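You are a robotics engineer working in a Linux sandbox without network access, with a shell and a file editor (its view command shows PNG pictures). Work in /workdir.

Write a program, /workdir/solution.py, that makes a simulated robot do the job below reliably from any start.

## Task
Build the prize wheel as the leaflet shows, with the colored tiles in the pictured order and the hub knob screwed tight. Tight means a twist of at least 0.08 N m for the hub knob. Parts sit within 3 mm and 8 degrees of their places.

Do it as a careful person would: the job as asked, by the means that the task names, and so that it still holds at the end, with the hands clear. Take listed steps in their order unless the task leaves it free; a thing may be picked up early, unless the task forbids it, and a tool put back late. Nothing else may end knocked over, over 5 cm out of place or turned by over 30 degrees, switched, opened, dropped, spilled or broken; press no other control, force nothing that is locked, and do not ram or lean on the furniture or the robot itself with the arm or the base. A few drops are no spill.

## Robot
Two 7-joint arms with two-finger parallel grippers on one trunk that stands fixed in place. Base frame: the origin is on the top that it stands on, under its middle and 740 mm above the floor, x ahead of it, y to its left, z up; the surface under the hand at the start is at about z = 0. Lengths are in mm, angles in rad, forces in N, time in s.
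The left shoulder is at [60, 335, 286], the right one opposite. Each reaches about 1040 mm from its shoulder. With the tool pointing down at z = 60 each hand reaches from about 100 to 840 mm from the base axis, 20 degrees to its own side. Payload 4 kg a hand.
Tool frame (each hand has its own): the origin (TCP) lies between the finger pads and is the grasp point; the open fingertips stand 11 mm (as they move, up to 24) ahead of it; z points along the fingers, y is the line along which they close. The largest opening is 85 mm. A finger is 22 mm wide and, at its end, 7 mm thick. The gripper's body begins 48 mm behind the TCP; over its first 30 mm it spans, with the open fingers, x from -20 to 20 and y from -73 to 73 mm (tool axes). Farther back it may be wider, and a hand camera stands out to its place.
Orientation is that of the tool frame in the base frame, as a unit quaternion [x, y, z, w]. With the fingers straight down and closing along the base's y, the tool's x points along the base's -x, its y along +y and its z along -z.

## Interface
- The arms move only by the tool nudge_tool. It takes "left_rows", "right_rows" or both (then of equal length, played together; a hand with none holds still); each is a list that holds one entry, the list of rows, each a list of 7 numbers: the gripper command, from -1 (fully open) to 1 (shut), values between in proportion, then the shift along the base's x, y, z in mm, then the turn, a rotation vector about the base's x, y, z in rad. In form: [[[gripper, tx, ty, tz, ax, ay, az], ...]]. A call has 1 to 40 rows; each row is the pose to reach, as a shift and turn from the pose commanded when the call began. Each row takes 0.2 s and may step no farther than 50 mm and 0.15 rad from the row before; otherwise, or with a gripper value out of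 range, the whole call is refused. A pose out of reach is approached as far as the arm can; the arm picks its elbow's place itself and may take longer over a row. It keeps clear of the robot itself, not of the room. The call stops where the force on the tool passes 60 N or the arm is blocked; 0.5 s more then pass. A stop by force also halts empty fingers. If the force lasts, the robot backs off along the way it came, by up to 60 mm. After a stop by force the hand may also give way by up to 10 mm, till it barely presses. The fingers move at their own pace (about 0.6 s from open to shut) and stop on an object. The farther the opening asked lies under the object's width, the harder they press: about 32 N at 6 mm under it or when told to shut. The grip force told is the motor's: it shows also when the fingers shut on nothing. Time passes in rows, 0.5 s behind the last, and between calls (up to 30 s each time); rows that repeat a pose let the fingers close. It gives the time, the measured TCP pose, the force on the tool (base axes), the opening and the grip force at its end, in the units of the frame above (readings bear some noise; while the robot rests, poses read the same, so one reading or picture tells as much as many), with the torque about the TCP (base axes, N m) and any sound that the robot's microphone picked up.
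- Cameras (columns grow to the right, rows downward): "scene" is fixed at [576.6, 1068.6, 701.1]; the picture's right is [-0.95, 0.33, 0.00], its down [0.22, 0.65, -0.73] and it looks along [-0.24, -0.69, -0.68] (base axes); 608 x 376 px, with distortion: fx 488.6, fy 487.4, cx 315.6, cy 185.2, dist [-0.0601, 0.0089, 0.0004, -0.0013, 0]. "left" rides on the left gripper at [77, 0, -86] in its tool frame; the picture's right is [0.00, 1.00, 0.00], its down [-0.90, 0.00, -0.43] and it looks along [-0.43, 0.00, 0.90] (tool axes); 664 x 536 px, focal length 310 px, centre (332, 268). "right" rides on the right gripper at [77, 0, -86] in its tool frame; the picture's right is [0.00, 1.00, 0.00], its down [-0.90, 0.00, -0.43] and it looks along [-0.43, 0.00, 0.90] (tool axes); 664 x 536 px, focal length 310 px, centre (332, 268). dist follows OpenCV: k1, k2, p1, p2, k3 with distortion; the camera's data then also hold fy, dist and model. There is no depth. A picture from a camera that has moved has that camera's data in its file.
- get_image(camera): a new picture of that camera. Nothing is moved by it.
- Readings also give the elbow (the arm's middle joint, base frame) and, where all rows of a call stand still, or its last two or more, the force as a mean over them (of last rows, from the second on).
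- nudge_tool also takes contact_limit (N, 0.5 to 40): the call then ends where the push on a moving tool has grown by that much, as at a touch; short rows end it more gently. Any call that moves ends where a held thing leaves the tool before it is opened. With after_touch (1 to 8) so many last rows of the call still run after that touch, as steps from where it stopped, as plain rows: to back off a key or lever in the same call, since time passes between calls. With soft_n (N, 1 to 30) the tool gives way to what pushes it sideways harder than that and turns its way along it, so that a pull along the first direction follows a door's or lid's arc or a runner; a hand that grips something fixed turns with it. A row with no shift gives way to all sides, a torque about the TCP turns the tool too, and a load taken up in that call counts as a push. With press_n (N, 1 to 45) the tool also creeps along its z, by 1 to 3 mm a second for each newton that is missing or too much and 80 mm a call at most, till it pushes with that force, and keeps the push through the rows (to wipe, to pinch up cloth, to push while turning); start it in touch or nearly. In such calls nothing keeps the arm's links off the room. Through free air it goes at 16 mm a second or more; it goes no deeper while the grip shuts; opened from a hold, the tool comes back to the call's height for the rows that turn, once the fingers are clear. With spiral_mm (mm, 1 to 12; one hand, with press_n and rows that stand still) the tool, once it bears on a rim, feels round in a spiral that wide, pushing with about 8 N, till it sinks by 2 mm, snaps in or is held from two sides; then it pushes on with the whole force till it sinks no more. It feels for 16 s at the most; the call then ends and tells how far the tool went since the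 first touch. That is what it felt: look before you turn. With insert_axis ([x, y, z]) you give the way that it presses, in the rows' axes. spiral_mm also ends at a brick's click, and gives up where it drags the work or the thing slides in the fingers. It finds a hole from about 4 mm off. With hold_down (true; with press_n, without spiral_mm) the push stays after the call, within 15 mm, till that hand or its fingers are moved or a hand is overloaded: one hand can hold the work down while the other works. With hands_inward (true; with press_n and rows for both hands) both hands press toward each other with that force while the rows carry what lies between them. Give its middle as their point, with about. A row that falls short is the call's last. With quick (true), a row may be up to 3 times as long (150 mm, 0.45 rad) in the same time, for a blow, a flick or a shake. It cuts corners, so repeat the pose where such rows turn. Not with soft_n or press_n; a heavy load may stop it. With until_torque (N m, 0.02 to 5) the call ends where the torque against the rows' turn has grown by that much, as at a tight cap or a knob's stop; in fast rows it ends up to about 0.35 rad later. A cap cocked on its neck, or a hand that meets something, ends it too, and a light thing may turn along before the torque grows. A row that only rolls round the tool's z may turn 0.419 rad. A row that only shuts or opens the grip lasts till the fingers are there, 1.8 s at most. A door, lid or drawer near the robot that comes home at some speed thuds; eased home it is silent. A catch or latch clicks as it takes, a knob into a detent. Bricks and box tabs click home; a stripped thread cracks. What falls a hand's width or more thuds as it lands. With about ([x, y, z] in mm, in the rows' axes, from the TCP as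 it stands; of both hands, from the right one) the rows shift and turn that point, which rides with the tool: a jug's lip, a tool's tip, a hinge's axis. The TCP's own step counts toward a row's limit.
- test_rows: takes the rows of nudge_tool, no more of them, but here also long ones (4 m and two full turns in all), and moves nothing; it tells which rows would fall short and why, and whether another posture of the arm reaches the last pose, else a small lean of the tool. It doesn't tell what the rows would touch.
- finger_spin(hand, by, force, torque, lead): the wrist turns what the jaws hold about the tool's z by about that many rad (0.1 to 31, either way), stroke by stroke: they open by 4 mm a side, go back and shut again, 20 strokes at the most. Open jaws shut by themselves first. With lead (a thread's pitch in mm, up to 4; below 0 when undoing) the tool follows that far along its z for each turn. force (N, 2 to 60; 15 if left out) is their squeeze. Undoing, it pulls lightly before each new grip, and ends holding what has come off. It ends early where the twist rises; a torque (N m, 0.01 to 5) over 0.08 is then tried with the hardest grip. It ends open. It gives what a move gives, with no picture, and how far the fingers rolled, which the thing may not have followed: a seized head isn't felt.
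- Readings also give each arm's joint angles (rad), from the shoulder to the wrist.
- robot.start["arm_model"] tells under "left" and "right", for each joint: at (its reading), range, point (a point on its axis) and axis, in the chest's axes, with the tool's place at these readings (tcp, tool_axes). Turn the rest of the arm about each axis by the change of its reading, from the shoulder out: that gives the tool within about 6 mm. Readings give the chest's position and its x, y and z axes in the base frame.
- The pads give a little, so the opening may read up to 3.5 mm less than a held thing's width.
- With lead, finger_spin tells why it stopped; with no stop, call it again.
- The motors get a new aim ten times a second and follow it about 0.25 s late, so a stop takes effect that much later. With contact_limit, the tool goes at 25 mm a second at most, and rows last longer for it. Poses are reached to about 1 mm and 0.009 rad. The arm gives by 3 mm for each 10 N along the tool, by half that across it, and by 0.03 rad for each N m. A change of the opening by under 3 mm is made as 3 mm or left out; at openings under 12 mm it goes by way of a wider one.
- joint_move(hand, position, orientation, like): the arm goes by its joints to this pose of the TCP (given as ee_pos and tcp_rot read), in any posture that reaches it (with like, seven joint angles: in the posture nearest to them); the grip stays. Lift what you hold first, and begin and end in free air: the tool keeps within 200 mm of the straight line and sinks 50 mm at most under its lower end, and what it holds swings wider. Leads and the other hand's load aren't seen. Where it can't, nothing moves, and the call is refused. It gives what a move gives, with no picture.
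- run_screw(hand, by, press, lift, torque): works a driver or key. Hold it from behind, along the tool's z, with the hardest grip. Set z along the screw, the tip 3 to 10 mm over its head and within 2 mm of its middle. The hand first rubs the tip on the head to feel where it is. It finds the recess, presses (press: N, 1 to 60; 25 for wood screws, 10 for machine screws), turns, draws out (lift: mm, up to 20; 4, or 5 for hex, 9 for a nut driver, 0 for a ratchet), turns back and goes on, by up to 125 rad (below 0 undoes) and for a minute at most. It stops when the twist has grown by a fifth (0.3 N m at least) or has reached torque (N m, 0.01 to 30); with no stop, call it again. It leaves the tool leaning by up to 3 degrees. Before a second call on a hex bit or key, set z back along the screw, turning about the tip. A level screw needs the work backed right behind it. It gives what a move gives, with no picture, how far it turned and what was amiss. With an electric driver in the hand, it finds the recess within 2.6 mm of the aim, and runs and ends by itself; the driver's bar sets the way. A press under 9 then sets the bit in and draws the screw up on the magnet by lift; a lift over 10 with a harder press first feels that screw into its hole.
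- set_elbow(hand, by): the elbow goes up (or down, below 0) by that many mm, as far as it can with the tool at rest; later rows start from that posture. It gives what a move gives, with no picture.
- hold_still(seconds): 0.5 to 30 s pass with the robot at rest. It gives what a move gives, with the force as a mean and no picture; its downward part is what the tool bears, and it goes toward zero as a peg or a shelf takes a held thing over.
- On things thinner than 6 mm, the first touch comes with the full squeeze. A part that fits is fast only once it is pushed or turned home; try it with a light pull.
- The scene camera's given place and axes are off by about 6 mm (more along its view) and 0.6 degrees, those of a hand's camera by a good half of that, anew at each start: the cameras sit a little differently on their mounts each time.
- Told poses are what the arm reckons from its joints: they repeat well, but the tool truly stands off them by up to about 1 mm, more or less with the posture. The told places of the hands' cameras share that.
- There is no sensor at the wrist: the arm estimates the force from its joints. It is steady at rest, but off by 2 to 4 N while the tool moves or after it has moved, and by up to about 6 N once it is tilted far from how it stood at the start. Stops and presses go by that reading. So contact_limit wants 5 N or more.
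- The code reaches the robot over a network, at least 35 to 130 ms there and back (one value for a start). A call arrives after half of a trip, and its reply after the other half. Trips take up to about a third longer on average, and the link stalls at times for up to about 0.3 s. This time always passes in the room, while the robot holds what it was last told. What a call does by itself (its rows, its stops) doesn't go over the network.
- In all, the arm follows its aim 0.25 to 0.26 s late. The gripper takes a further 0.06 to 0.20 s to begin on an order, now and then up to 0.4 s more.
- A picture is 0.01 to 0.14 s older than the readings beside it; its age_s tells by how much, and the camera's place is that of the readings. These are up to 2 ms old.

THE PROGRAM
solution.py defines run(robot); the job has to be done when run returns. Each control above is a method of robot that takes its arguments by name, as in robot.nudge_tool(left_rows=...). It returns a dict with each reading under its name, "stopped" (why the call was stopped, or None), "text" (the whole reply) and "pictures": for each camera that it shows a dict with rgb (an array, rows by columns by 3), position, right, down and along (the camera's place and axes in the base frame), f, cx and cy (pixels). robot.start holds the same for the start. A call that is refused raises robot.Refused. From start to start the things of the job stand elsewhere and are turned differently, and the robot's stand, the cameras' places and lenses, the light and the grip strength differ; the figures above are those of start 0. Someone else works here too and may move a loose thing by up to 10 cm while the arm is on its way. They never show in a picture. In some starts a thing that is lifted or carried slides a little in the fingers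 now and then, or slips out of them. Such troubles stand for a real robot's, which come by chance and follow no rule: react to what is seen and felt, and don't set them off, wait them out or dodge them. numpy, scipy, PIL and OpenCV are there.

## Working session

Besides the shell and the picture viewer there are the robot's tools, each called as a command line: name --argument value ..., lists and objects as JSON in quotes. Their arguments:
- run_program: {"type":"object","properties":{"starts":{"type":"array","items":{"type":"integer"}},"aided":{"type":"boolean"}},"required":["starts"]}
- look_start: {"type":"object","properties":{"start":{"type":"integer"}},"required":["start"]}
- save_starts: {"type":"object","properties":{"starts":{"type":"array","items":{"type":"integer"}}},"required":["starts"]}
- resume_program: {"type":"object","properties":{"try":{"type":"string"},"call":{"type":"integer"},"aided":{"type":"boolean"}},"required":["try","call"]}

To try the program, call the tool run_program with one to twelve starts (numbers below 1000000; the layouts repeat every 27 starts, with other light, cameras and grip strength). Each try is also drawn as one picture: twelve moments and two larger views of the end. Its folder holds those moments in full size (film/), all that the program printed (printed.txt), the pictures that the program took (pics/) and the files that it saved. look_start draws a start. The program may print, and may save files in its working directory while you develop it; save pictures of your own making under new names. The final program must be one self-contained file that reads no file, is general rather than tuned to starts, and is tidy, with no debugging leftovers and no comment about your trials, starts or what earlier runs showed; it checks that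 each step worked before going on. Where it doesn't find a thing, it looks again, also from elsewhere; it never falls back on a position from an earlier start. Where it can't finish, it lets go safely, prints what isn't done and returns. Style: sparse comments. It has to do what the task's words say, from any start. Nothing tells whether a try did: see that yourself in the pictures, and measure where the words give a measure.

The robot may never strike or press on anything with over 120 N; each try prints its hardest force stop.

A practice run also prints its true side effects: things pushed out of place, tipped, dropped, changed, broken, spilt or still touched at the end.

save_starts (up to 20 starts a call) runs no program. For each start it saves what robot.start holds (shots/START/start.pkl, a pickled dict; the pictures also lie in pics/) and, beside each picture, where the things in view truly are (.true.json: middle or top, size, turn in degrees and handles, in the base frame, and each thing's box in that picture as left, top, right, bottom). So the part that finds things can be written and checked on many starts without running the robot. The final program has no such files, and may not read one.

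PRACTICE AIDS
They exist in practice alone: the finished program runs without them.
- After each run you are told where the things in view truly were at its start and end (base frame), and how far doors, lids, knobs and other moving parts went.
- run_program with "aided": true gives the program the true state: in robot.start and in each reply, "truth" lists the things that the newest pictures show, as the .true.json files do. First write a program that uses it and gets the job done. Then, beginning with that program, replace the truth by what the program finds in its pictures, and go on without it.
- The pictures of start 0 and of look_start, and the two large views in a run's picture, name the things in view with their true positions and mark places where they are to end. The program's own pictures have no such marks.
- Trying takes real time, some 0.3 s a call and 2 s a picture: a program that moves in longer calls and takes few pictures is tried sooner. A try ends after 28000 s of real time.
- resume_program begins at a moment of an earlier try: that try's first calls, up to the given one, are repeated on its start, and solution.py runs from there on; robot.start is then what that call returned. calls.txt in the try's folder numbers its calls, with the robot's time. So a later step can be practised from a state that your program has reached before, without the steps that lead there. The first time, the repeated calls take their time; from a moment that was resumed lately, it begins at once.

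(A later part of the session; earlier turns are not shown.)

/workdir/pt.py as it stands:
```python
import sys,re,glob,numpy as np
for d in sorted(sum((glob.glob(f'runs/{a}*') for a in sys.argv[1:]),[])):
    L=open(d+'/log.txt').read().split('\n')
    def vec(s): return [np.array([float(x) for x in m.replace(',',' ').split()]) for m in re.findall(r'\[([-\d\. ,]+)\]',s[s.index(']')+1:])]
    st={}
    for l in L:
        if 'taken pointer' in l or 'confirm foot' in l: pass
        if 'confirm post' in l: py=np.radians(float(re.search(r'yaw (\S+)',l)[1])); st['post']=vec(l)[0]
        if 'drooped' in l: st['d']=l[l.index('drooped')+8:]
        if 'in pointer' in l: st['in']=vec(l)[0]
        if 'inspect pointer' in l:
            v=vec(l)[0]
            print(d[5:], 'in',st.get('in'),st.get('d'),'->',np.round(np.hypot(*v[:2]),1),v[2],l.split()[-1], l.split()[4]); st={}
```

run_program --starts '[162,164,165,167,168,169,174,175,176,177,178,182]'

```text
start 162: the program ran to its end; ended at 971 s after 587 calls; force stops 0; side effects: none; picture: runs/054_start162/film.png
truly, at the start (base frame, mm): prize wheel foot middle [359.0, 322.0, 36.0], turned -147.0 degrees; ball bearing middle [427.0, 662.0, 19.0], turned -135.0 degrees; wooden wheel middle [587.0, 496.0, 16.0], turned -135.0 degrees; prize tile middle [274.0, 154.0, 7.0], turned -134.0 degrees; brass peg middle [470.0, 647.0, 27.0], turned -135.0 degrees; prize tile middle [144.0, 273.0, 7.0], turned -152.0 degrees; brass peg middle [442.0, 619.0, 27.0], turned -135.0 degrees; prize tile middle [103.0, 104.0, 7.0], turned -122.0 degrees; brass peg middle [414.0, 590.0, 27.0], turned -135.0 degrees; prize tile middle [187.0, 53.0, 7.0], turned -113.0 degrees; brass peg middle [385.0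, 562.0, 27.0], turned -135.0 degrees; prize tile middle [193.0, 186.0, 7.0], turned -147.0 degrees; brass peg middle [357.0, 534.0, 27.0], turned -135.0 degrees; prize tile middle [28.0, 210.0, 7.0], turned -120.0 degrees; brass peg middle [329.0, 506.0, 27.0], turned -135.0 degrees; nylon washer middle [391.0, 627.0, 17.0], turned -135.0 degrees
truly, at the end (base frame, mm): prize wheel foot middle [358.0, 322.0, 36.0], turned -147.0 degrees; wooden wheel middle [387.0, 341.0, 41.0], turned -146.0 degrees; prize tile middle [362.0, 288.0, 37.0], turned -25.0 degrees; brass peg middle [303.0, 381.0, 49.0], turned -176.0 degrees; prize tile middle [420.0, 292.0, 37.0], turned 34.0 degrees; brass peg middle [380.0, 434.0, 49.0], turned -146.0 degrees; prize tile middle [445.0, 346.0, 37.0], turned 94.0 degrees; brass peg middle [463.0, 394.0, 49.0], turned -175.0 degrees; prize tile middle [413.0, 394.0, 37.0], turned 155.0 degrees; brass peg middle [470.0, 301.0, 49.0], turned -176.0 degrees; prize tile middle [354.0, 390.0, 37.0], turned -146.0 degrees; brass peg middle [394.0, 249.0, 49.0], turned -177.0 degrees; prize tile middle [328.0, 336.0, 37.0], turned -87.0 degrees; brass peg middle [311.0, 289.0, 49.0], turned 153.0 degrees; nylon washer middle [387.0, 341.0, 59.0], turned 154.0 degrees; pointer post middle [281.0, 273.0, 46.0], turned -147.0 degrees
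The prize wheel is built.

start 164: the program ran to its end; ended at 1049 s after 686 calls; force stops 0; side effects: none; picture: runs/054_start164/film.png
truly, at the start (base frame, mm): prize wheel foot middle [342.0, 338.0, 36.0], turned -145.0 degrees; ball bearing middle [438.0, 677.0, 12.0], turned -139.0 degrees; wooden wheel middle [565.0, 470.0, 16.0], turned -133.0 degrees; prize tile middle [308.0, 109.0, 7.0], turned -142.0 degrees; brass peg middle [470.0, 647.0, 27.0], turned -135.0 degrees; prize tile middle [140.0, 265.0, 7.0], turned -132.0 degrees; brass peg middle [442.0, 619.0, 27.0], turned -135.0 degrees; prize tile middle [139.0, 125.0, 7.0], turned -143.0 degrees; brass peg middle [414.0, 590.0, 27.0], turned -135.0 degrees; prize tile middle [216.0, 50.0, 7.0], turned -135.0 degrees; brass peg middle [385.0, 562.0, 27.0], turned -135.0 degrees; prize tile middle [239.0, 185.0, 7.0], turned -128.0 degrees; brass peg middle [357.0, 534.0, 27.0], turned -135.0 degrees; prize tile middle [37.0, 208.0, 7.0], turned -137.0 degrees; brass peg middle [329.0, 506.0, 27.0], turned -135.0 degrees; nylon washer middle [391.0, 627.0, 17.0], turned -135.0 degrees
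truly, at the end (base frame, mm): prize wheel foot middle [342.0, 338.0, 36.0], turned -145.0 degrees; wooden wheel middle [370.0, 357.0, 41.0], turned -145.0 degrees; prize tile middle [346.0, 304.0, 37.0], turned -25.0 degrees; brass peg middle [286.0, 396.0, 49.0], turned -144.0 degrees; prize tile middle [405.0, 309.0, 37.0], turned 34.0 degrees; brass peg middle [362.0, 449.0, 49.0], turned -174.0 degrees; prize tile middle [429.0, 363.0, 37.0], turned 95.0 degrees; brass peg middle [446.0, 411.0, 49.0], turned -146.0 degrees; prize tile middle [395.0, 411.0, 37.0], turned 156.0 degrees; brass peg middle [455.0, 319.0, 49.0], turned 155.0 degrees; prize tile middle [336.0, 405.0, 37.0], turned -145.0 degrees; brass peg middle [379.0, 265.0, 49.0], turned -175.0 degrees; prize tile middle [312.0, 352.0, 37.0], turned -85.0 degrees; brass peg middle [295.0, 304.0, 49.0], turned 156.0 degrees; nylon washer middle [370.0, 357.0, 59.0], turned -167.0 degrees; pointer post middle [266.0, 286.0, 46.0], turned -148.0 degrees
The prize wheel is built.

start 165: the program ran to its end; ended at 1064 s after 636 calls; force stops 0; side effects: none; picture: runs/054_start165/film.png
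truly, at the start (base frame, mm): prize wheel foot middle [359.0, 331.0, 36.0], turned -131.0 degrees; ball bearing middle [433.0, 674.0, 16.0], turned -133.0 degrees; wooden wheel middle [617.0, 460.0, 16.0], turned -125.0 degrees; prize tile middle [274.0, 146.0, 7.0], turned -153.0 degrees; brass peg middle [470.0, 647.0, 27.0], turned -135.0 degrees; prize tile middle [150.0, 271.0, 7.0], turned -165.0 degrees; brass peg middle [442.0, 619.0, 27.0], turned -135.0 degrees; prize tile middle [144.0, 136.0, 7.0], turned -129.0 degrees; brass peg middle [414.0, 590.0, 27.0], turned -135.0 degrees; prize tile middle [182.0, 71.0, 7.0], turned -131.0 degrees; brass peg middle [385.0, 562.0, 27.0], turned -135.0 degrees; prize tile middle [220.0, 206.0, 7.0], turned -128.0 degrees; brass peg middle [357.0, 534.0, 27.0], turned -135.0 degrees; prize tile middle [36.0, 199.0, 7.0], turned -123.0 degrees; brass peg middle [329.0, 506.0, 27.0], turned -135.0 degrees; nylon washer middle [391.0, 627.0, 17.0], turned -135.0 degrees
truly, at the end (base frame, mm): prize wheel foot middle [359.0, 331.0, 36.0], turned -131.0 degrees; wooden wheel middle [382.0, 358.0, 41.0], turned -130.0 degrees; prize tile middle [371.0, 299.0, 37.0], turned -12.0 degrees; brass peg middle [291.0, 374.0, 49.0], turned 139.0 degrees; prize tile middle [427.0, 319.0, 37.0], turned 48.0 degrees; brass peg middle [351.0, 445.0, 49.0], turned -159.0 degrees; prize tile middle [438.0, 377.0, 37.0], turned 110.0 degrees; brass peg middle [442.0, 428.0, 49.0], turned -159.0 degrees; prize tile middle [393.0, 415.0, 36.0], turned 170.0 degrees; brass peg middle [473.0, 341.0, 49.0], turned -161.0 degrees; prize tile middle [338.0, 396.0, 37.0], turned -130.0 degrees; brass peg middle [413.0, 270.0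, 49.0], turned -162.0 degrees; prize tile middle [326.0, 338.0, 37.0], turned -72.0 degrees; brass peg middle [322.0, 287.0, 49.0], turned 168.0 degrees; nylon washer middle [382.0, 358.0, 59.0], turned -168.0 degrees; pointer post middle [300.0, 261.0, 46.0], turned 139.0 degrees
The prize wheel is built.

start 167: the program ran to its end; ended at 1096 s after 708 calls; force stops 0; side effects: none; picture: runs/054_start167/film.png
truly, at the start (base frame, mm): prize wheel foot middle [361.0, 340.0, 36.0], turned -143.0 degrees; ball bearing middle [445.0, 681.0, 12.0], turned -135.0 degrees; wooden wheel middle [545.0, 495.0, 16.0], turned -136.0 degrees; prize tile middle [278.0, 139.0, 7.0], turned -153.0 degrees; brass peg middle [470.0, 647.0, 27.0], turned -135.0 degrees; prize tile middle [163.0, 271.0, 7.0], turned -126.0 degrees; brass peg middle [442.0, 619.0, 27.0], turned -135.0 degrees; prize tile middle [137.0, 119.0, 7.0], turned -145.0 degrees; brass peg middle [414.0, 590.0, 27.0], turned -135.0 degrees; prize tile middle [189.0, 48.0, 7.0], turned -145.0 degrees; brass peg middle [385.0, 562.0, 27.0], turned -135.0 degrees; prize tile middle [228.0, 220.0, 7.0], turned -132.0 degrees; brass peg middle [357.0, 534.0, 27.0], turned -135.0 degrees; brass peg middle [329.0, 506.0, 27.0], turned -135.0 degrees; nylon washer middle [391.0, 627.0, 17.0], turned -135.0 degrees; pointer post middle [231.0, 440.0, 44.0], turned -135.0 degrees
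truly, at the end (base frame, mm): prize wheel foot middle [361.0, 340.0, 36.0], turned -144.0 degrees; wooden wheel middle [389.0, 360.0, 41.0], turned -143.0 degrees; prize tile middle [366.0, 306.0, 37.0], turned -23.0 degrees; brass peg middle [304.0, 396.0, 49.0], turned -142.0 degrees; prize tile middle [425.0, 313.0, 37.0], turned 37.0 degrees; brass peg middle [377.0, 452.0, 49.0], turned -142.0 degrees; prize tile middle [447.0, 368.0, 37.0], turned 97.0 degrees; brass peg middle [463.0, 416.0, 49.0], turned -173.0 degrees; prize tile middle [412.0, 414.0, 37.0], turned 157.0 degrees; brass peg middle [474.0, 324.0, 49.0], turned -172.0 degrees; prize tile middle [353.0, 407.0, 37.0], turned -143.0 degrees; brass peg middle [400.0, 269.0, 49.0], turned -175.0 degrees; prize tile middle [330.0, 353.0, 37.0], turned -83.0 degrees; brass peg middle [315.0, 304.0, 49.0], turned -173.0 degrees; nylon washer middle [389.0, 360.0, 59.0], turned -165.0 degrees; pointer post middle [287.0, 285.0, 46.0], turned -144.0 degrees
The prize wheel is built.

start 168: the program ran to its end; ended at 1014 s after 613 calls; force stops 0; side effects: none; picture: runs/054_start168/film.png
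truly, at the start (base frame, mm): prize wheel foot middle [384.0, 316.0, 36.0], turned -118.0 degrees; ball bearing middle [435.0, 675.0, 15.0], turned -142.0 degrees; wooden wheel middle [584.0, 500.0, 16.0], turned -135.0 degrees; prize tile middle [294.0, 130.0, 7.0], turned -161.0 degrees; brass peg middle [470.0, 647.0, 27.0], turned -135.0 degrees; prize tile middle [158.0, 252.0, 7.0], turned -134.0 degrees; brass peg middle [442.0, 619.0, 27.0], turned -135.0 degrees; prize tile middle [147.0, 125.0, 7.0], turned -131.0 degrees; brass peg middle [414.0, 590.0, 27.0], turned -135.0 degrees; prize tile middle [216.0, 51.0, 7.0], turned -113.0 degrees; brass peg middle [385.0, 562.0, 27.0], turned -135.0 degrees; prize tile middle [223.0, 203.0, 7.0], turned -125.0 degrees; brass peg middle [357.0, 534.0, 27.0], turned -135.0 degrees; prize tile middle [24.0, 202.0, 7.0], turned -134.0 degrees; brass peg middle [329.0, 506.0, 27.0], turned -135.0 degrees; nylon washer middle [391.0, 627.0, 17.0], turned -135.0 degrees
truly, at the end (base frame, mm): prize wheel foot middle [384.0, 316.0, 36.0], turned -118.0 degrees; wooden wheel middle [399.0, 346.0, 41.0], turned -118.0 degrees; prize tile middle [401.0, 287.0, 37.0], turned 2.0 degrees; brass peg middle [307.0, 343.0, 49.0], turned -178.0 degrees; prize tile middle [451.0, 319.0, 37.0], turned 62.0 degrees; brass peg middle [350.0, 425.0, 49.0], turned 162.0 degrees; prize tile middle [450.0, 378.0, 37.0], turned 122.0 degrees; brass peg middle [443.0, 428.0, 49.0], turned -178.0 degrees; prize tile middle [397.0, 405.0, 36.0], turned -178.0 degrees; brass peg middle [492.0, 350.0, 49.0], turned -177.0 degrees; prize tile middle [348.0, 374.0, 37.0], turned -118.0 degrees; brass peg middle [449.0, 268.0,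 49.0], turned -179.0 degrees; prize tile middle [349.0, 315.0, 37.0], turned -59.0 degrees; brass peg middle [356.0, 265.0, 49.0], turned 150.0 degrees; nylon washer middle [399.0, 347.0, 59.0], turned 160.0 degrees; pointer post middle [342.0, 235.0, 46.0], turned 152.0 degrees
The prize wheel is built.

start 169: the program ran to its end; ended at 1017 s after 587 calls; force stops 0; side effects: none; picture: runs/054_start169/film.png
truly, at the start (base frame, mm): prize wheel foot middle [384.0, 327.0, 36.0], turned -127.0 degrees; ball bearing middle [427.0, 662.0, 19.0], turned -135.0 degrees; wooden wheel middle [558.0, 507.0, 16.0], turned -138.0 degrees; prize tile middle [280.0, 134.0, 7.0], turned -137.0 degrees; brass peg middle [470.0, 647.0, 27.0], turned -135.0 degrees; prize tile middle [160.0, 273.0, 7.0], turned -142.0 degrees; brass peg middle [442.0, 619.0, 27.0], turned -135.0 degrees; prize tile middle [111.0, 102.0, 7.0], turned -156.0 degrees; brass peg middle [414.0, 590.0, 27.0], turned -135.0 degrees; prize tile middle [214.0, 6.0, 7.0], turned -109.0 degrees; brass peg middle [385.0, 562.0, 27.0], turned -135.0 degrees; prize tile middle [187.0, 182.0, 7.0], turned -114.0 degrees; brass peg middle [357.0, 534.0, 27.0], turned -135.0 degrees; prize tile middle [62.0, 204.0, 7.0], turned -110.0 degrees; brass peg middle [329.0, 506.0, 27.0], turned -135.0 degrees; nylon washer middle [391.0, 627.0, 17.0], turned -135.0 degrees
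truly, at the end (base frame, mm): prize wheel foot middle [394.0, 272.0, 36.0], turned -130.0 degrees; wooden wheel middle [417.0, 298.0, 41.0], turned -128.0 degrees; prize tile middle [408.0, 240.0, 37.0], turned -8.0 degrees; brass peg middle [325.0, 312.0, 49.0], turned 172.0 degrees; prize tile middle [463.0, 262.0, 37.0], turned 52.0 degrees; brass peg middle [383.0, 384.0, 49.0], turned -158.0 degrees; prize tile middle [471.0, 320.0, 37.0], turned 112.0 degrees; brass peg middle [474.0, 371.0, 49.0], turned -158.0 degrees; prize tile middle [426.0, 357.0, 37.0], turned 172.0 degrees; brass peg middle [508.0, 285.0, 49.0], turned 172.0 degrees; prize tile middle [371.0, 335.0, 37.0], turned -129.0 degrees; brass peg middle [451.0, 212.0, 49.0], turned 170.0 degrees; prize tile middle [362.0, 276.0, 37.0], turned -68.0 degrees; brass peg middle [359.0, 226.0, 49.0], turned 170.0 degrees; nylon washer middle [417.0, 298.0, 59.0], turned 164.0 degrees; pointer post middle [335.0, 202.0, 46.0], turned 140.0 degrees
The prize wheel is built.

start 174: the program ran to its end; ended at 1032 s after 642 calls; force stops 0; side effects: none; picture: runs/054_start174/film.png
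truly, at the start (base frame, mm): prize wheel foot middle [363.0, 348.0, 36.0], turned -127.0 degrees; ball bearing middle [427.0, 662.0, 19.0], turned -135.0 degrees; wooden wheel middle [584.0, 531.0, 16.0], turned -138.0 degrees; prize tile middle [284.0, 153.0, 7.0], turned -129.0 degrees; brass peg middle [470.0, 647.0, 27.0], turned -135.0 degrees; prize tile middle [167.0, 279.0, 7.0], turned -142.0 degrees; brass peg middle [442.0, 619.0, 27.0], turned -135.0 degrees; prize tile middle [142.0, 129.0, 7.0], turned -136.0 degrees; brass peg middle [414.0, 590.0, 27.0], turned -135.0 degrees; prize tile middle [209.0, 39.0, 7.0], turned -117.0 degrees; brass peg middle [385.0, 562.0, 27.0], turned -135.0 degrees; prize tile middle [216.0, 199.0, 7.0], turned -126.0 degrees; brass peg middle [357.0, 534.0, 27.0], turned -135.0 degrees; brass peg middle [329.0, 506.0, 27.0], turned -135.0 degrees; nylon washer middle [391.0, 627.0, 17.0], turned -135.0 degrees; pointer post middle [231.0, 440.0, 44.0], turned -135.0 degrees
truly, at the end (base frame, mm): prize wheel foot middle [364.0, 348.0, 36.0], turned -127.0 degrees; wooden wheel middle [385.0, 376.0, 41.0], turned -126.0 degrees; prize tile middle [378.0, 317.0, 37.0], turned -7.0 degrees; brass peg middle [293.0, 386.0, 49.0], turned 143.0 degrees; prize tile middle [433.0, 340.0, 37.0], turned 53.0 degrees; brass peg middle [348.0, 460.0, 49.0], turned -156.0 degrees; prize tile middle [439.0, 399.0, 37.0], turned 114.0 degrees; brass peg middle [440.0, 450.0, 49.0], turned -157.0 degrees; prize tile middle [391.0, 434.0, 37.0], turned 174.0 degrees; brass peg middle [477.0, 365.0, 49.0], turned -157.0 degrees; prize tile middle [338.0, 410.0, 37.0], turned -126.0 degrees; brass peg middle [422.0, 291.0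, 49.0], turned 173.0 degrees; prize tile middle [331.0, 352.0, 37.0], turned -67.0 degrees; brass peg middle [330.0, 301.0, 49.0], turned 173.0 degrees; nylon washer middle [385.0, 376.0, 59.0], turned -149.0 degrees; pointer post middle [309.0, 276.0, 46.0], turned 143.0 degrees
The prize wheel is built.

start 175: the program ran to its end; ended at 1012 s after 614 calls; force stops 1, the hardest at 60 N; side effects: none; picture: runs/054_start175/film.png
truly, at the start (base frame, mm): prize wheel foot middle [367.0, 354.0, 36.0], turned -137.0 degrees; ball bearing middle [445.0, 672.0, 12.0], turned -137.0 degrees; wooden wheel middle [578.0, 525.0, 16.0], turned -137.0 degrees; prize tile middle [317.0, 138.0, 7.0], turned -146.0 degrees; brass peg middle [470.0, 647.0, 27.0], turned -135.0 degrees; prize tile middle [151.0, 266.0, 7.0], turned -105.0 degrees; brass peg middle [442.0, 619.0, 27.0], turned -135.0 degrees; prize tile middle [115.0, 112.0, 7.0], turned -142.0 degrees; brass peg middle [414.0, 590.0, 27.0], turned -135.0 degrees; prize tile middle [202.0, 65.0, 7.0], turned -108.0 degrees; brass peg middle [385.0, 562.0, 27.0], turned -135.0 degrees; prize tile middle [220.0, 213.0, 7.0], turned -133.0 degrees; brass peg middle [357.0, 534.0, 27.0], turned -135.0 degrees; prize tile middle [38.0, 219.0, 7.0], turned -131.0 degrees; brass peg middle [329.0, 506.0, 27.0], turned -135.0 degrees; nylon washer middle [391.0, 627.0, 17.0], turned -135.0 degrees
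truly, at the end (base frame, mm): prize wheel foot middle [368.0, 354.0, 36.0], turned -137.0 degrees; wooden wheel middle [393.0, 377.0, 41.0], turned -135.0 degrees; prize tile middle [378.0, 320.0, 37.0], turned -15.0 degrees; brass peg middle [304.0, 401.0, 49.0], turned -166.0 degrees; prize tile middle [435.0, 335.0, 37.0], turned 45.0 degrees; brass peg middle [370.0, 467.0, 49.0], turned -135.0 degrees; prize tile middle [451.0, 393.0, 37.0], turned 105.0 degrees; brass peg middle [459.0, 443.0, 49.0], turned -165.0 degrees; prize tile middle [409.0, 434.0, 37.0], turned 165.0 degrees; brass peg middle [483.0, 353.0, 49.0], turned -165.0 degrees; prize tile middle [352.0, 419.0, 37.0], turned -135.0 degrees; brass peg middle [417.0, 288.0, 49.0], turned -167.0 degrees; prize tile middle [337.0, 362.0, 37.0], turned -75.0 degrees; brass peg middle [328.0, 312.0, 49.0], turned -166.0 degrees; nylon washer middle [393.0, 377.0, 59.0], turned -162.0 degrees; pointer post middle [301.0, 291.0, 46.0], turned -138.0 degrees
The prize wheel is built.

start 176: the program ran to its end; ended at 1035 s after 659 calls; force stops 0; side effects: none; picture: runs/054_start176/film.png
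truly, at the start (base frame, mm): prize wheel foot middle [390.0, 295.0, 36.0], turned -139.0 degrees; ball bearing middle [440.0, 674.0, 12.0], turned -142.0 degrees; wooden wheel middle [575.0, 517.0, 16.0], turned -134.0 degrees; prize tile middle [286.0, 144.0, 7.0], turned -152.0 degrees; brass peg middle [470.0, 647.0, 27.0], turned -135.0 degrees; prize tile middle [152.0, 265.0, 7.0], turned -157.0 degrees; brass peg middle [442.0, 619.0, 27.0], turned -135.0 degrees; prize tile middle [124.0, 116.0, 7.0], turned -123.0 degrees; brass peg middle [414.0, 590.0, 27.0], turned -135.0 degrees; prize tile middle [183.0, 20.0, 7.0], turned -114.0 degrees; brass peg middle [385.0, 562.0, 27.0], turned -135.0 degrees; prize tile middle [209.0, 193.0, 7.0], turned -131.0 degrees; brass peg middle [357.0, 534.0, 27.0], turned -135.0 degrees; prize tile middle [18.0, 203.0, 7.0], turned -168.0 degrees; brass peg middle [329.0, 506.0, 27.0], turned -135.0 degrees; nylon washer middle [391.0, 627.0, 17.0], turned -135.0 degrees
truly, at the end (base frame, mm): prize wheel foot middle [390.0, 295.0, 36.0], turned -139.0 degrees; wooden wheel middle [417.0, 318.0, 41.0], turned -138.0 degrees; prize tile middle [399.0, 262.0, 37.0], turned -18.0 degrees; brass peg middle [329.0, 346.0, 49.0], turned -167.0 degrees; prize tile middle [456.0, 274.0, 37.0], turned 42.0 degrees; brass peg middle [397.0, 408.0, 49.0], turned -167.0 degrees; prize tile middle [475.0, 330.0, 37.0], turned 102.0 degrees; brass peg middle [485.0, 380.0, 49.0], turned -167.0 degrees; prize tile middle [434.0, 374.0, 37.0], turned 163.0 degrees; prize tile middle [377.0, 361.0, 37.0], turned -138.0 degrees; brass peg middle [436.0, 227.0, 49.0], turned 161.0 degrees; prize tile middle [359.0, 305.0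, 37.0], turned -79.0 degrees; brass peg middle [348.0, 255.0, 49.0], turned 161.0 degrees; nylon washer middle [416.0, 318.0, 59.0], turned 162.0 degrees; pointer post middle [321.0, 235.0, 46.0], turned 131.0 degrees; red pointer middle [334.0, 246.0, 79.0], turned -139.0 degrees
The prize wheel is built.

start 177: the program ran to its end; ended at 1042 s after 616 calls; force stops 0; side effects: none; picture: runs/054_start177/film.png
truly, at the start (base frame, mm): prize wheel foot middle [374.0, 320.0, 36.0], turned -124.0 degrees; ball bearing middle [427.0, 662.0, 19.0], turned -135.0 degrees; wooden wheel middle [545.0, 507.0, 16.0], turned -139.0 degrees; prize tile middle [282.0, 153.0, 7.0], turned -142.0 degrees; brass peg middle [470.0, 647.0, 27.0], turned -135.0 degrees; prize tile middle [148.0, 259.0, 7.0], turned -132.0 degrees; brass peg middle [442.0, 619.0, 27.0], turned -135.0 degrees; prize tile middle [122.0, 113.0, 7.0], turned -142.0 degrees; brass peg middle [414.0, 590.0, 27.0], turned -135.0 degrees; prize tile middle [224.0, 51.0, 7.0], turned -131.0 degrees; brass peg middle [385.0, 562.0, 27.0], turned -135.0 degrees; prize tile middle [191.0, 193.0, 7.0], turned -133.0 degrees; brass peg middle [357.0, 534.0, 27.0], turned -135.0 degrees; prize tile middle [51.0, 167.0, 7.0], turned -140.0 degrees; brass peg middle [329.0, 506.0, 27.0], turned -135.0 degrees; nylon washer middle [391.0, 627.0, 17.0], turned -135.0 degrees
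truly, at the end (base frame, mm): prize wheel foot middle [373.0, 320.0, 36.0], turned -124.0 degrees; wooden wheel middle [393.0, 348.0, 41.0], turned -124.0 degrees; prize tile middle [389.0, 289.0, 37.0], turned -5.0 degrees; brass peg middle [301.0, 355.0, 49.0], turned 146.0 degrees; prize tile middle [442.0, 315.0, 37.0], turned 55.0 degrees; brass peg middle [353.0, 431.0, 49.0], turned -154.0 degrees; prize tile middle [446.0, 374.0, 36.0], turned 116.0 degrees; brass peg middle [445.0, 425.0, 49.0], turned -154.0 degrees; prize tile middle [398.0, 407.0, 36.0], turned 176.0 degrees; brass peg middle [485.0, 342.0, 49.0], turned -155.0 degrees; prize tile middle [345.0, 381.0, 37.0], turned -124.0 degrees; brass peg middle [434.0, 265.0, 49.0], turned -155.0 degrees; prize tile middle [340.0, 322.0, 37.0], turned -65.0 degrees; brass peg middle [341.0, 271.0, 49.0], turned 175.0 degrees; nylon washer middle [393.0, 348.0, 59.0], turned -157.0 degrees; pointer post middle [322.0, 243.0, 46.0], turned 146.0 degrees
The prize wheel is built.

start 178: the program ran to its end; ended at 1006 s after 640 calls; force stops 0; side effects: none; picture: runs/054_start178/film.png
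truly, at the start (base frame, mm): prize wheel foot middle [353.0, 338.0, 36.0], turned -127.0 degrees; ball bearing middle [443.0, 667.0, 12.0], turned -146.0 degrees; wooden wheel middle [559.0, 520.0, 16.0], turned -141.0 degrees; prize tile middle [301.0, 134.0, 7.0], turned -145.0 degrees; brass peg middle [470.0, 647.0, 27.0], turned -135.0 degrees; prize tile middle [154.0, 267.0, 7.0], turned -148.0 degrees; brass peg middle [442.0, 619.0, 27.0], turned -135.0 degrees; prize tile middle [133.0, 132.0, 7.0], turned -135.0 degrees; brass peg middle [414.0, 590.0, 27.0], turned -135.0 degrees; prize tile middle [252.0, 14.0, 7.0], turned -132.0 degrees; brass peg middle [385.0, 562.0, 27.0], turned -135.0 degrees; prize tile middle [207.0, 198.0, 7.0], turned -133.0 degrees; brass peg middle [357.0, 534.0, 27.0], turned -135.0 degrees; brass peg middle [329.0, 506.0, 27.0], turned -135.0 degrees; nylon washer middle [391.0, 627.0, 17.0], turned -135.0 degrees; pointer post middle [231.0, 440.0, 44.0], turned -135.0 degrees
truly, at the end (base frame, mm): prize wheel foot middle [353.0, 338.0, 36.0], turned -127.0 degrees; wooden wheel middle [374.0, 366.0, 41.0], turned -127.0 degrees; prize tile middle [367.0, 307.0, 37.0], turned -7.0 degrees; brass peg middle [283.0, 376.0, 49.0], turned 143.0 degrees; prize tile middle [422.0, 330.0, 37.0], turned 53.0 degrees; brass peg middle [338.0, 451.0, 49.0], turned -157.0 degrees; prize tile middle [428.0, 389.0, 37.0], turned 113.0 degrees; brass peg middle [430.0, 440.0, 49.0], turned -157.0 degrees; prize tile middle [381.0, 424.0, 37.0], turned 174.0 degrees; brass peg middle [466.0, 355.0, 49.0], turned -157.0 degrees; prize tile middle [327.0, 401.0, 37.0], turned -127.0 degrees; brass peg middle [411.0, 281.0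, 49.0], turned -158.0 degrees; prize tile middle [320.0, 342.0, 37.0], turned -68.0 degrees; brass peg middle [319.0, 291.0, 49.0], turned 173.0 degrees; nylon washer middle [374.0, 366.0, 59.0], turned -160.0 degrees; pointer post middle [298.0, 265.0, 46.0], turned 143.0 degrees
The prize wheel is built.

start 182: the program ran to its end; ended at 982 s after 594 calls; force stops 0; side effects: none; picture: runs/054_start182/film.png
truly, at the start (base frame, mm): prize wheel foot middle [394.0, 304.0, 36.0], turned -134.0 degrees; ball bearing middle [440.0, 670.0, 15.0], turned -147.0 degrees; wooden wheel middle [563.0, 496.0, 16.0], turned -136.0 degrees; prize tile middle [326.0, 112.0, 7.0], turned -131.0 degrees; brass peg middle [470.0, 647.0, 27.0], turned -135.0 degrees; prize tile middle [148.0, 281.0, 7.0], turned -115.0 degrees; brass peg middle [442.0, 619.0, 27.0], turned -135.0 degrees; prize tile middle [124.0, 115.0, 7.0], turned -147.0 degrees; brass peg middle [414.0, 590.0, 27.0], turned -135.0 degrees; prize tile middle [196.0, 31.0, 7.0], turned -106.0 degrees; brass peg middle [385.0, 562.0, 27.0], turned -135.0 degrees; prize tile middle [277.0, 171.0, 7.0], turned -128.0 degrees; brass peg middle [357.0, 534.0, 27.0], turned -135.0 degrees; brass peg middle [329.0, 506.0, 27.0], turned -135.0 degrees; nylon washer middle [391.0, 627.0, 17.0], turned -135.0 degrees; pointer post middle [231.0, 440.0, 44.0], turned -135.0 degrees
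truly, at the end (base frame, mm): prize wheel foot middle [394.0, 304.0, 36.0], turned -134.0 degrees; wooden wheel middle [418.0, 328.0, 41.0], turned -132.0 degrees; prize tile middle [406.0, 271.0, 37.0], turned -13.0 degrees; brass peg middle [328.0, 348.0, 49.0], turned -162.0 degrees; prize tile middle [462.0, 288.0, 37.0], turned 48.0 degrees; brass peg middle [390.0, 417.0, 49.0], turned -161.0 degrees; prize tile middle [475.0, 346.0, 37.0], turned 108.0 degrees; brass peg middle [480.0, 397.0, 49.0], turned -178.0 degrees; prize tile middle [430.0, 386.0, 37.0], turned 168.0 degrees; brass peg middle [508.0, 309.0, 49.0], turned -162.0 degrees; prize tile middle [375.0, 368.0, 37.0], turned -132.0 degrees; brass peg middle [446.0, 240.0, 49.0], turned -171.0 degrees; prize tile middle [362.0, 310.0, 37.0], turned -73.0 degrees; brass peg middle [356.0, 260.0, 49.0], turned -164.0 degrees; nylon washer middle [418.0, 328.0, 59.0], turned 166.0 degrees; pointer post middle [331.0, 238.0, 46.0], turned 136.0 degrees
The prize wheel is built.
```

```bash
cd /workdir; for d in runs/054*; do echo "== $d $(cat $d/printed.txt | tr '\n' ' ')"; grep -h "TROUBLE" $d/log.txt | grep -v "out of reach" | cut -c1-100; done; python3 pt.py 054 | cut -c1-120
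```

```text
== runs/054_start162 The prize wheel is built. 
== runs/054_start164 The prize wheel is built. 
== runs/054_start165 The prize wheel is built. 
[396 v70] TROUBLE the purple tile is not where it was
== runs/054_start167 The prize wheel is built. 
[784 v161] TROUBLE the fingers missed the knob
== runs/054_start168 The prize wheel is built. 
== runs/054_start169 The prize wheel is built. 
== runs/054_start174 The prize wheel is built. 
== runs/054_start175 The prize wheel is built. 
== runs/054_start176 The prize wheel is built. 
[213 v35] TROUBLE the wheel slipped out
== runs/054_start177 The prize wheel is built. 
== runs/054_start178 The prize wheel is built. 
== runs/054_start182 The prize wheel is built. 
[299 v60] TROUBLE the blue tile is not where it was
054_start162 in [-0.84  0.2   0.96] None -> 0.4 1.33 4.83 0.94
054_start162 in None None -> 0.5 0.22 4.61 0.85
054_start164 in [-1.11  0.35  1.69] None -> 2.4 1.94 6.61 0.94
054_start164 in [-0.53  0.61  1.18] None -> 2.1 2.25 4.66 0.92
054_start164 in [-0.85  0.62  1.07] None -> 0.2 1.12 4.83 0.92
054_start164 in None None -> 0.2 1.02 5.45 0.91
054_start165 in [-0.81  0.48  0.91] None -> 0.1 1.14 3.99 0.95
054_start165 in None None -> 0.1 0.78 4.39 0.86
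054_start167 in [-0.73 -0.14  1.13] None -> 0.7 1.57 4.88 0.92
054_start167 in None None -> 1.1 1.13 4.53 0.91
054_start168 in [-0.28  0.15  0.88] None -> 0.9 1.32 5.09 0.90
054_start168 in None None -> 0.2 -0.26 3.59 0.89
054_start169 in [-0.24  0.53  0.38] None -> 0.7 0.61 4.22 0.89
054_start169 in None None -> 0.9 0.01 4.23 0.81
054_start174 in [-0.02  0.43  0.11] None -> 0.7 0.29 4.53 0.87
054_start174 in None None -> 0.8 -0.61 3.57 0.90
054_start175 in [-0.75  0.35  0.55] None -> 0.4 0.78 5.04 0.94
054_start175 in None None -> 0.5 -0.09 4.14 0.86
054_start176 in [-0.48  0.21  0.55] None -> 0.8 1.26 4.27 0.94
054_start176 in None None -> 0.3 -0.03 4.26 0.87
054_start177 in [-0.39  0.19  0.69] None -> 0.1 1.24 4.35 0.93
054_start177 in None None -> 0.4 -1.27 1.85 0.94
054_start178 in [-0.27 -0.19  0.46] None -> 0.4 0.78 3.41 0.90
054_start178 in None None -> 0.6 0.43 4.21 0.91
054_start182 in [ 0.23  0.05 -0.19] None -> 1.5 1.13 5.96 0.92
054_start182 in None None -> 1.0 -0.46 4.60 0.91
```

```bash
cd /workdir; grep -n -i "stopped\|60 N\|force" runs/054_start175/log.txt | cut -c1-420 | head; echo; grep -n "finger_spin" runs/054_start175/log.txt | cut -c1-420; echo; grep -B3 -A12 "missed the knob" runs/054_start167/log.txt | cut -c1-160; echo; grep -h "finger_spin" runs/054*/log.txt | sed 's/.*F \[/[/' | cut -c1-220
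```

```text
43:[173 v28]     left nudge_tool {} F [0.1, 0.1, 1.0] gap 14.40 ['stopped in row 2 (left hand): the force on the tool passed its limit at 60 N (the readings are from after the stop); the commanded pose is now the measured one']
302:[815 v171]     left finger_spin {'hand': 'left', 'by': 20.0, 'force': 15, 'torque': 0.12, 'lead': 1.0} F [-1.5, -0.1, -0.6] gap 43.10 ['fingers rolled: 16.057', 'strokes: 6']
303:[875 v171]     left finger_spin {'hand': 'left', 'by': 20.0, 'force': 15, 'torque': 0.12, 'lead': 1.0} F [-3.3, 0.4, -0.5] gap 44.10 ['fingers rolled: 12.566', 'strokes: 5']
304:[928 v171]     left finger_spin {'hand': 'left', 'by': 20.0, 'force': 15, 'torque': 0.12, 'lead': 1.0} F [-1.1, -0.1, -1.6] gap 43.50 ['fingers rolled: 8.762', 'strokes: 5', 'stopped: the twist at the wrist rose to the torque asked for']

302:[815 v171]     left finger_spin {'hand': 'left', 'by': 20.0, 'force': 15, 'torque': 0.12, 'lead': 1.0} F [-1.5, -0.1, -0.6] gap 43.10 ['fingers rolled: 16.057', 'strokes: 6']
303:[875 v171]     left finger_spin {'hand': 'left', 'by': 20.0, 'force': 15, 'torque': 0.12, 'lead': 1.0} F [-3.3, 0.4, -0.5] gap 44.10 ['fingers rolled: 12.566', 'strokes: 5']
304:[928 v171]     left finger_spin {'hand': 'left', 'by': 20.0, 'force': 15, 'torque': 0.12, 'lead': 1.0} F [-1.1, -0.1, -1.6] gap 43.50 ['fingers rolled: 8.762', 'strokes: 5', 'stopped: the twist at the wrist rose to the torque asked for']

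[767 v159] plan knob 27.16 [-11.5    6.64 -22.94] yaw 150.0 tilt 60.0 17.80
[777 v160] confirm knob [335.55 564.03  34.54] yaw 132.2 tilt 180.0 sup 0.64/171 0.64
[779 v161] confirm knob [336.86 563.71  35.88] yaw 132.2 tilt 179.9 sup 0.57/341 0.53
[784 v161] TROUBLE the fingers missed the knob
[791 v163] recognise knob True [335.27 563.89  21.09] yaw -127.7 tilt 0.0
[791 v163] plan knob 0.55 [ 0.    0.   22.62] yaw 30.0 tilt 180.0 29.60
[796 v164] confirm knob [335.12 563.97  21.01] yaw -127.7 tilt 0.0 sup 0.93/155 0.93
[798 v165] confirm knob [335.13 564.01  21.23] yaw -127.7 tilt 0.1 sup 0.93/306 0.91
[802 v166] taken knob [335.37 563.98  21.21] yaw -127.8 tilt 0.2 sup 0.90/110 [ 0.23  0.03 -0.02]
[807 v167] held knob 0.84 0.87 [-0.18  0.05  0.17] [ 0.13 -1.43  0.  ] [ 0.54 -0.04  0.  ]
[807 v167] confirm wheel [388.4  360.8   24.86] yaw -142.6 tilt 0.1 sup 0.88/403 0.88
[808 v168] held knob 0.84 0.85 [-0.09  0.06 -0.04] [-0.32 -0.95 -0.  ] [-0.14 -0.04 -0.  ]
[808 v168] confirm wheel [388.24 360.82  24.55] yaw -142.6 tilt 0.1 sup 0.88/406 0.88
[813 v168] touch knob [-0.31 -0.41  6.78] [-0.8, -1.3, 0.6]
[814 v168] press knob 7 [-0.31 -0.41  6.78] [-3.4, -1.4, 5.6]
[814 v169] held knob 0.86 0.85 [-0.06 -0.06  0.24] [ 0.14 -0.35  0.  ] [ 0.23 -0.01  0.  ]

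[0.0, -0.1, -0.9] gap 43.60 ['fingers rolled: 16.581', 'strokes: 6']
[1.2, 0.3, -0.9] gap 43.60 ['fingers rolled: 15.708', 'strokes: 6']
[2.0, 1.0, -1.1] gap 44.00 ['fingers rolled: 5.166', 'strokes: 4', 'stopped: the twist at the wrist rose to the torque asked for']
[2.0, -0.1, 1.2] gap 44.10 ['fingers rolled: 14.137', 'strokes: 6']
[1.5, 0.0, -0.2] gap 44.10 ['fingers rolled: 15.708', 'strokes: 6']
[1.4, 1.3, 1.4] gap 43.50 ['fingers rolled: 7.679', 'strokes: 5', 'stopped: the twist at the wrist rose to the torque asked for']
[-0.5, -1.0, -0.2] gap 44.00 ['fingers rolled: 15.359', 'strokes: 6']
[-0.6, -0.5, -0.8] gap 44.00 ['fingers rolled: 15.708', 'strokes: 6']
[0.5, 0.4, -1.1] gap 44.00 ['fingers rolled: 6.301', 'strokes: 5', 'stopped: the twist at the wrist rose to the torque asked for']
[-0.5, 0.7, -0.4] gap 43.60 ['fingers rolled: 15.01', 'strokes: 6']
[-1.3, -0.1, -1.8] gap 43.60 ['fingers rolled: 15.708', 'strokes: 6']
[-0.4, -3.0, -0.4] gap 42.80 ['fingers rolled: 6.51', 'strokes: 5', 'stopped: the twist at the wrist rose to the torque asked for']
[-1.0, 0.8, -0.6] gap 43.90 ['fingers rolled: 16.232', 'strokes: 6']
[-0.7, 0.8, -1.0] gap 43.90 ['fingers rolled: 15.708', 'strokes: 6']
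[0.1, 0.6, -1.1] gap 43.90 ['fingers rolled: 5.166', 'strokes: 4', 'stopped: the twist at the wrist rose to the torque asked for']
[-0.9, -1.5, -0.8] gap 44.10 ['fingers rolled: 15.882', 'strokes: 6']
[-0.2, -2.0, -1.0] gap 44.10 ['fingers rolled: 12.566', 'strokes: 5']
[-0.4, 0.3, -1.9] gap 44.10 ['fingers rolled: 8.884', 'strokes: 5', 'stopped: the twist at the wrist rose to the torque asked for']
[0.5, 0.3, 0.4] gap 44.00 ['fingers rolled: 15.359', 'strokes: 6']
[0.0, -0.6, -1.0] gap 44.00 ['fingers rolled: 15.708', 'strokes: 6']
[0.0, -0.8, -1.4] gap 44.00 ['fingers rolled: 6.51', 'strokes: 5', 'stopped: the twist at the wrist rose to the torque asked for']
[-1.5, -0.1, -0.6] gap 43.10 ['fingers rolled: 16.057', 'strokes: 6']
[-3.3, 0.4, -0.5] gap 44.10 ['fingers rolled: 12.566', 'strokes: 5']
[-1.1, -0.1, -1.6] gap 43.50 ['fingers rolled: 8.762', 'strokes: 5', 'stopped: the twist at the wrist rose to the torque asked for']
[1.1, 0.5, 1.2] gap 44.10 ['fingers rolled: 15.708', 'strokes: 6']
[-0.7, -0.4, -0.6] gap 44.10 ['fingers rolled: 15.708', 'strokes: 6']
[-1.0, -1.1, 0.0] gap 44.10 ['fingers rolled: 5.62', 'strokes: 4', 'stopped: the twist at the wrist rose to the torque asked for']
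[-1.3, 0.8, -1.3] gap 44.40 ['fingers rolled: 15.359', 'strokes: 6']
[0.0, 0.9, -1.2] gap 44.40 ['fingers rolled: 15.708', 'strokes: 6']
[-1.3, -1.2, -2.0] gap 44.10 ['fingers rolled: 6.301', 'strokes: 5', 'stopped: the twist at the wrist rose to the torque asked for']
[0.3, 0.2, -0.4] gap 44.00 ['fingers rolled: 15.359', 'strokes: 6']
[-0.3, 1.5, -0.1] gap 44.00 ['fingers rolled: 12.566', 'strokes: 5']
[-1.2, -0.1, -0.3] gap 44.00 ['fingers rolled: 9.442', 'strokes: 6', 'stopped: the twist at the wrist rose to the torque asked for']
[-0.6, 1.1, -1.7] gap 44.40 ['fingers rolled: 17.279', 'strokes: 6']
[-0.2, 0.7, -2.1] gap 44.40 ['fingers rolled: 15.708', 'strokes: 6']
[-1.9, 1.0, -1.7] gap 44.40 ['fingers rolled: 4.276', 'strokes: 4', 'stopped: the twist at the wrist rose to the torque asked for']
```

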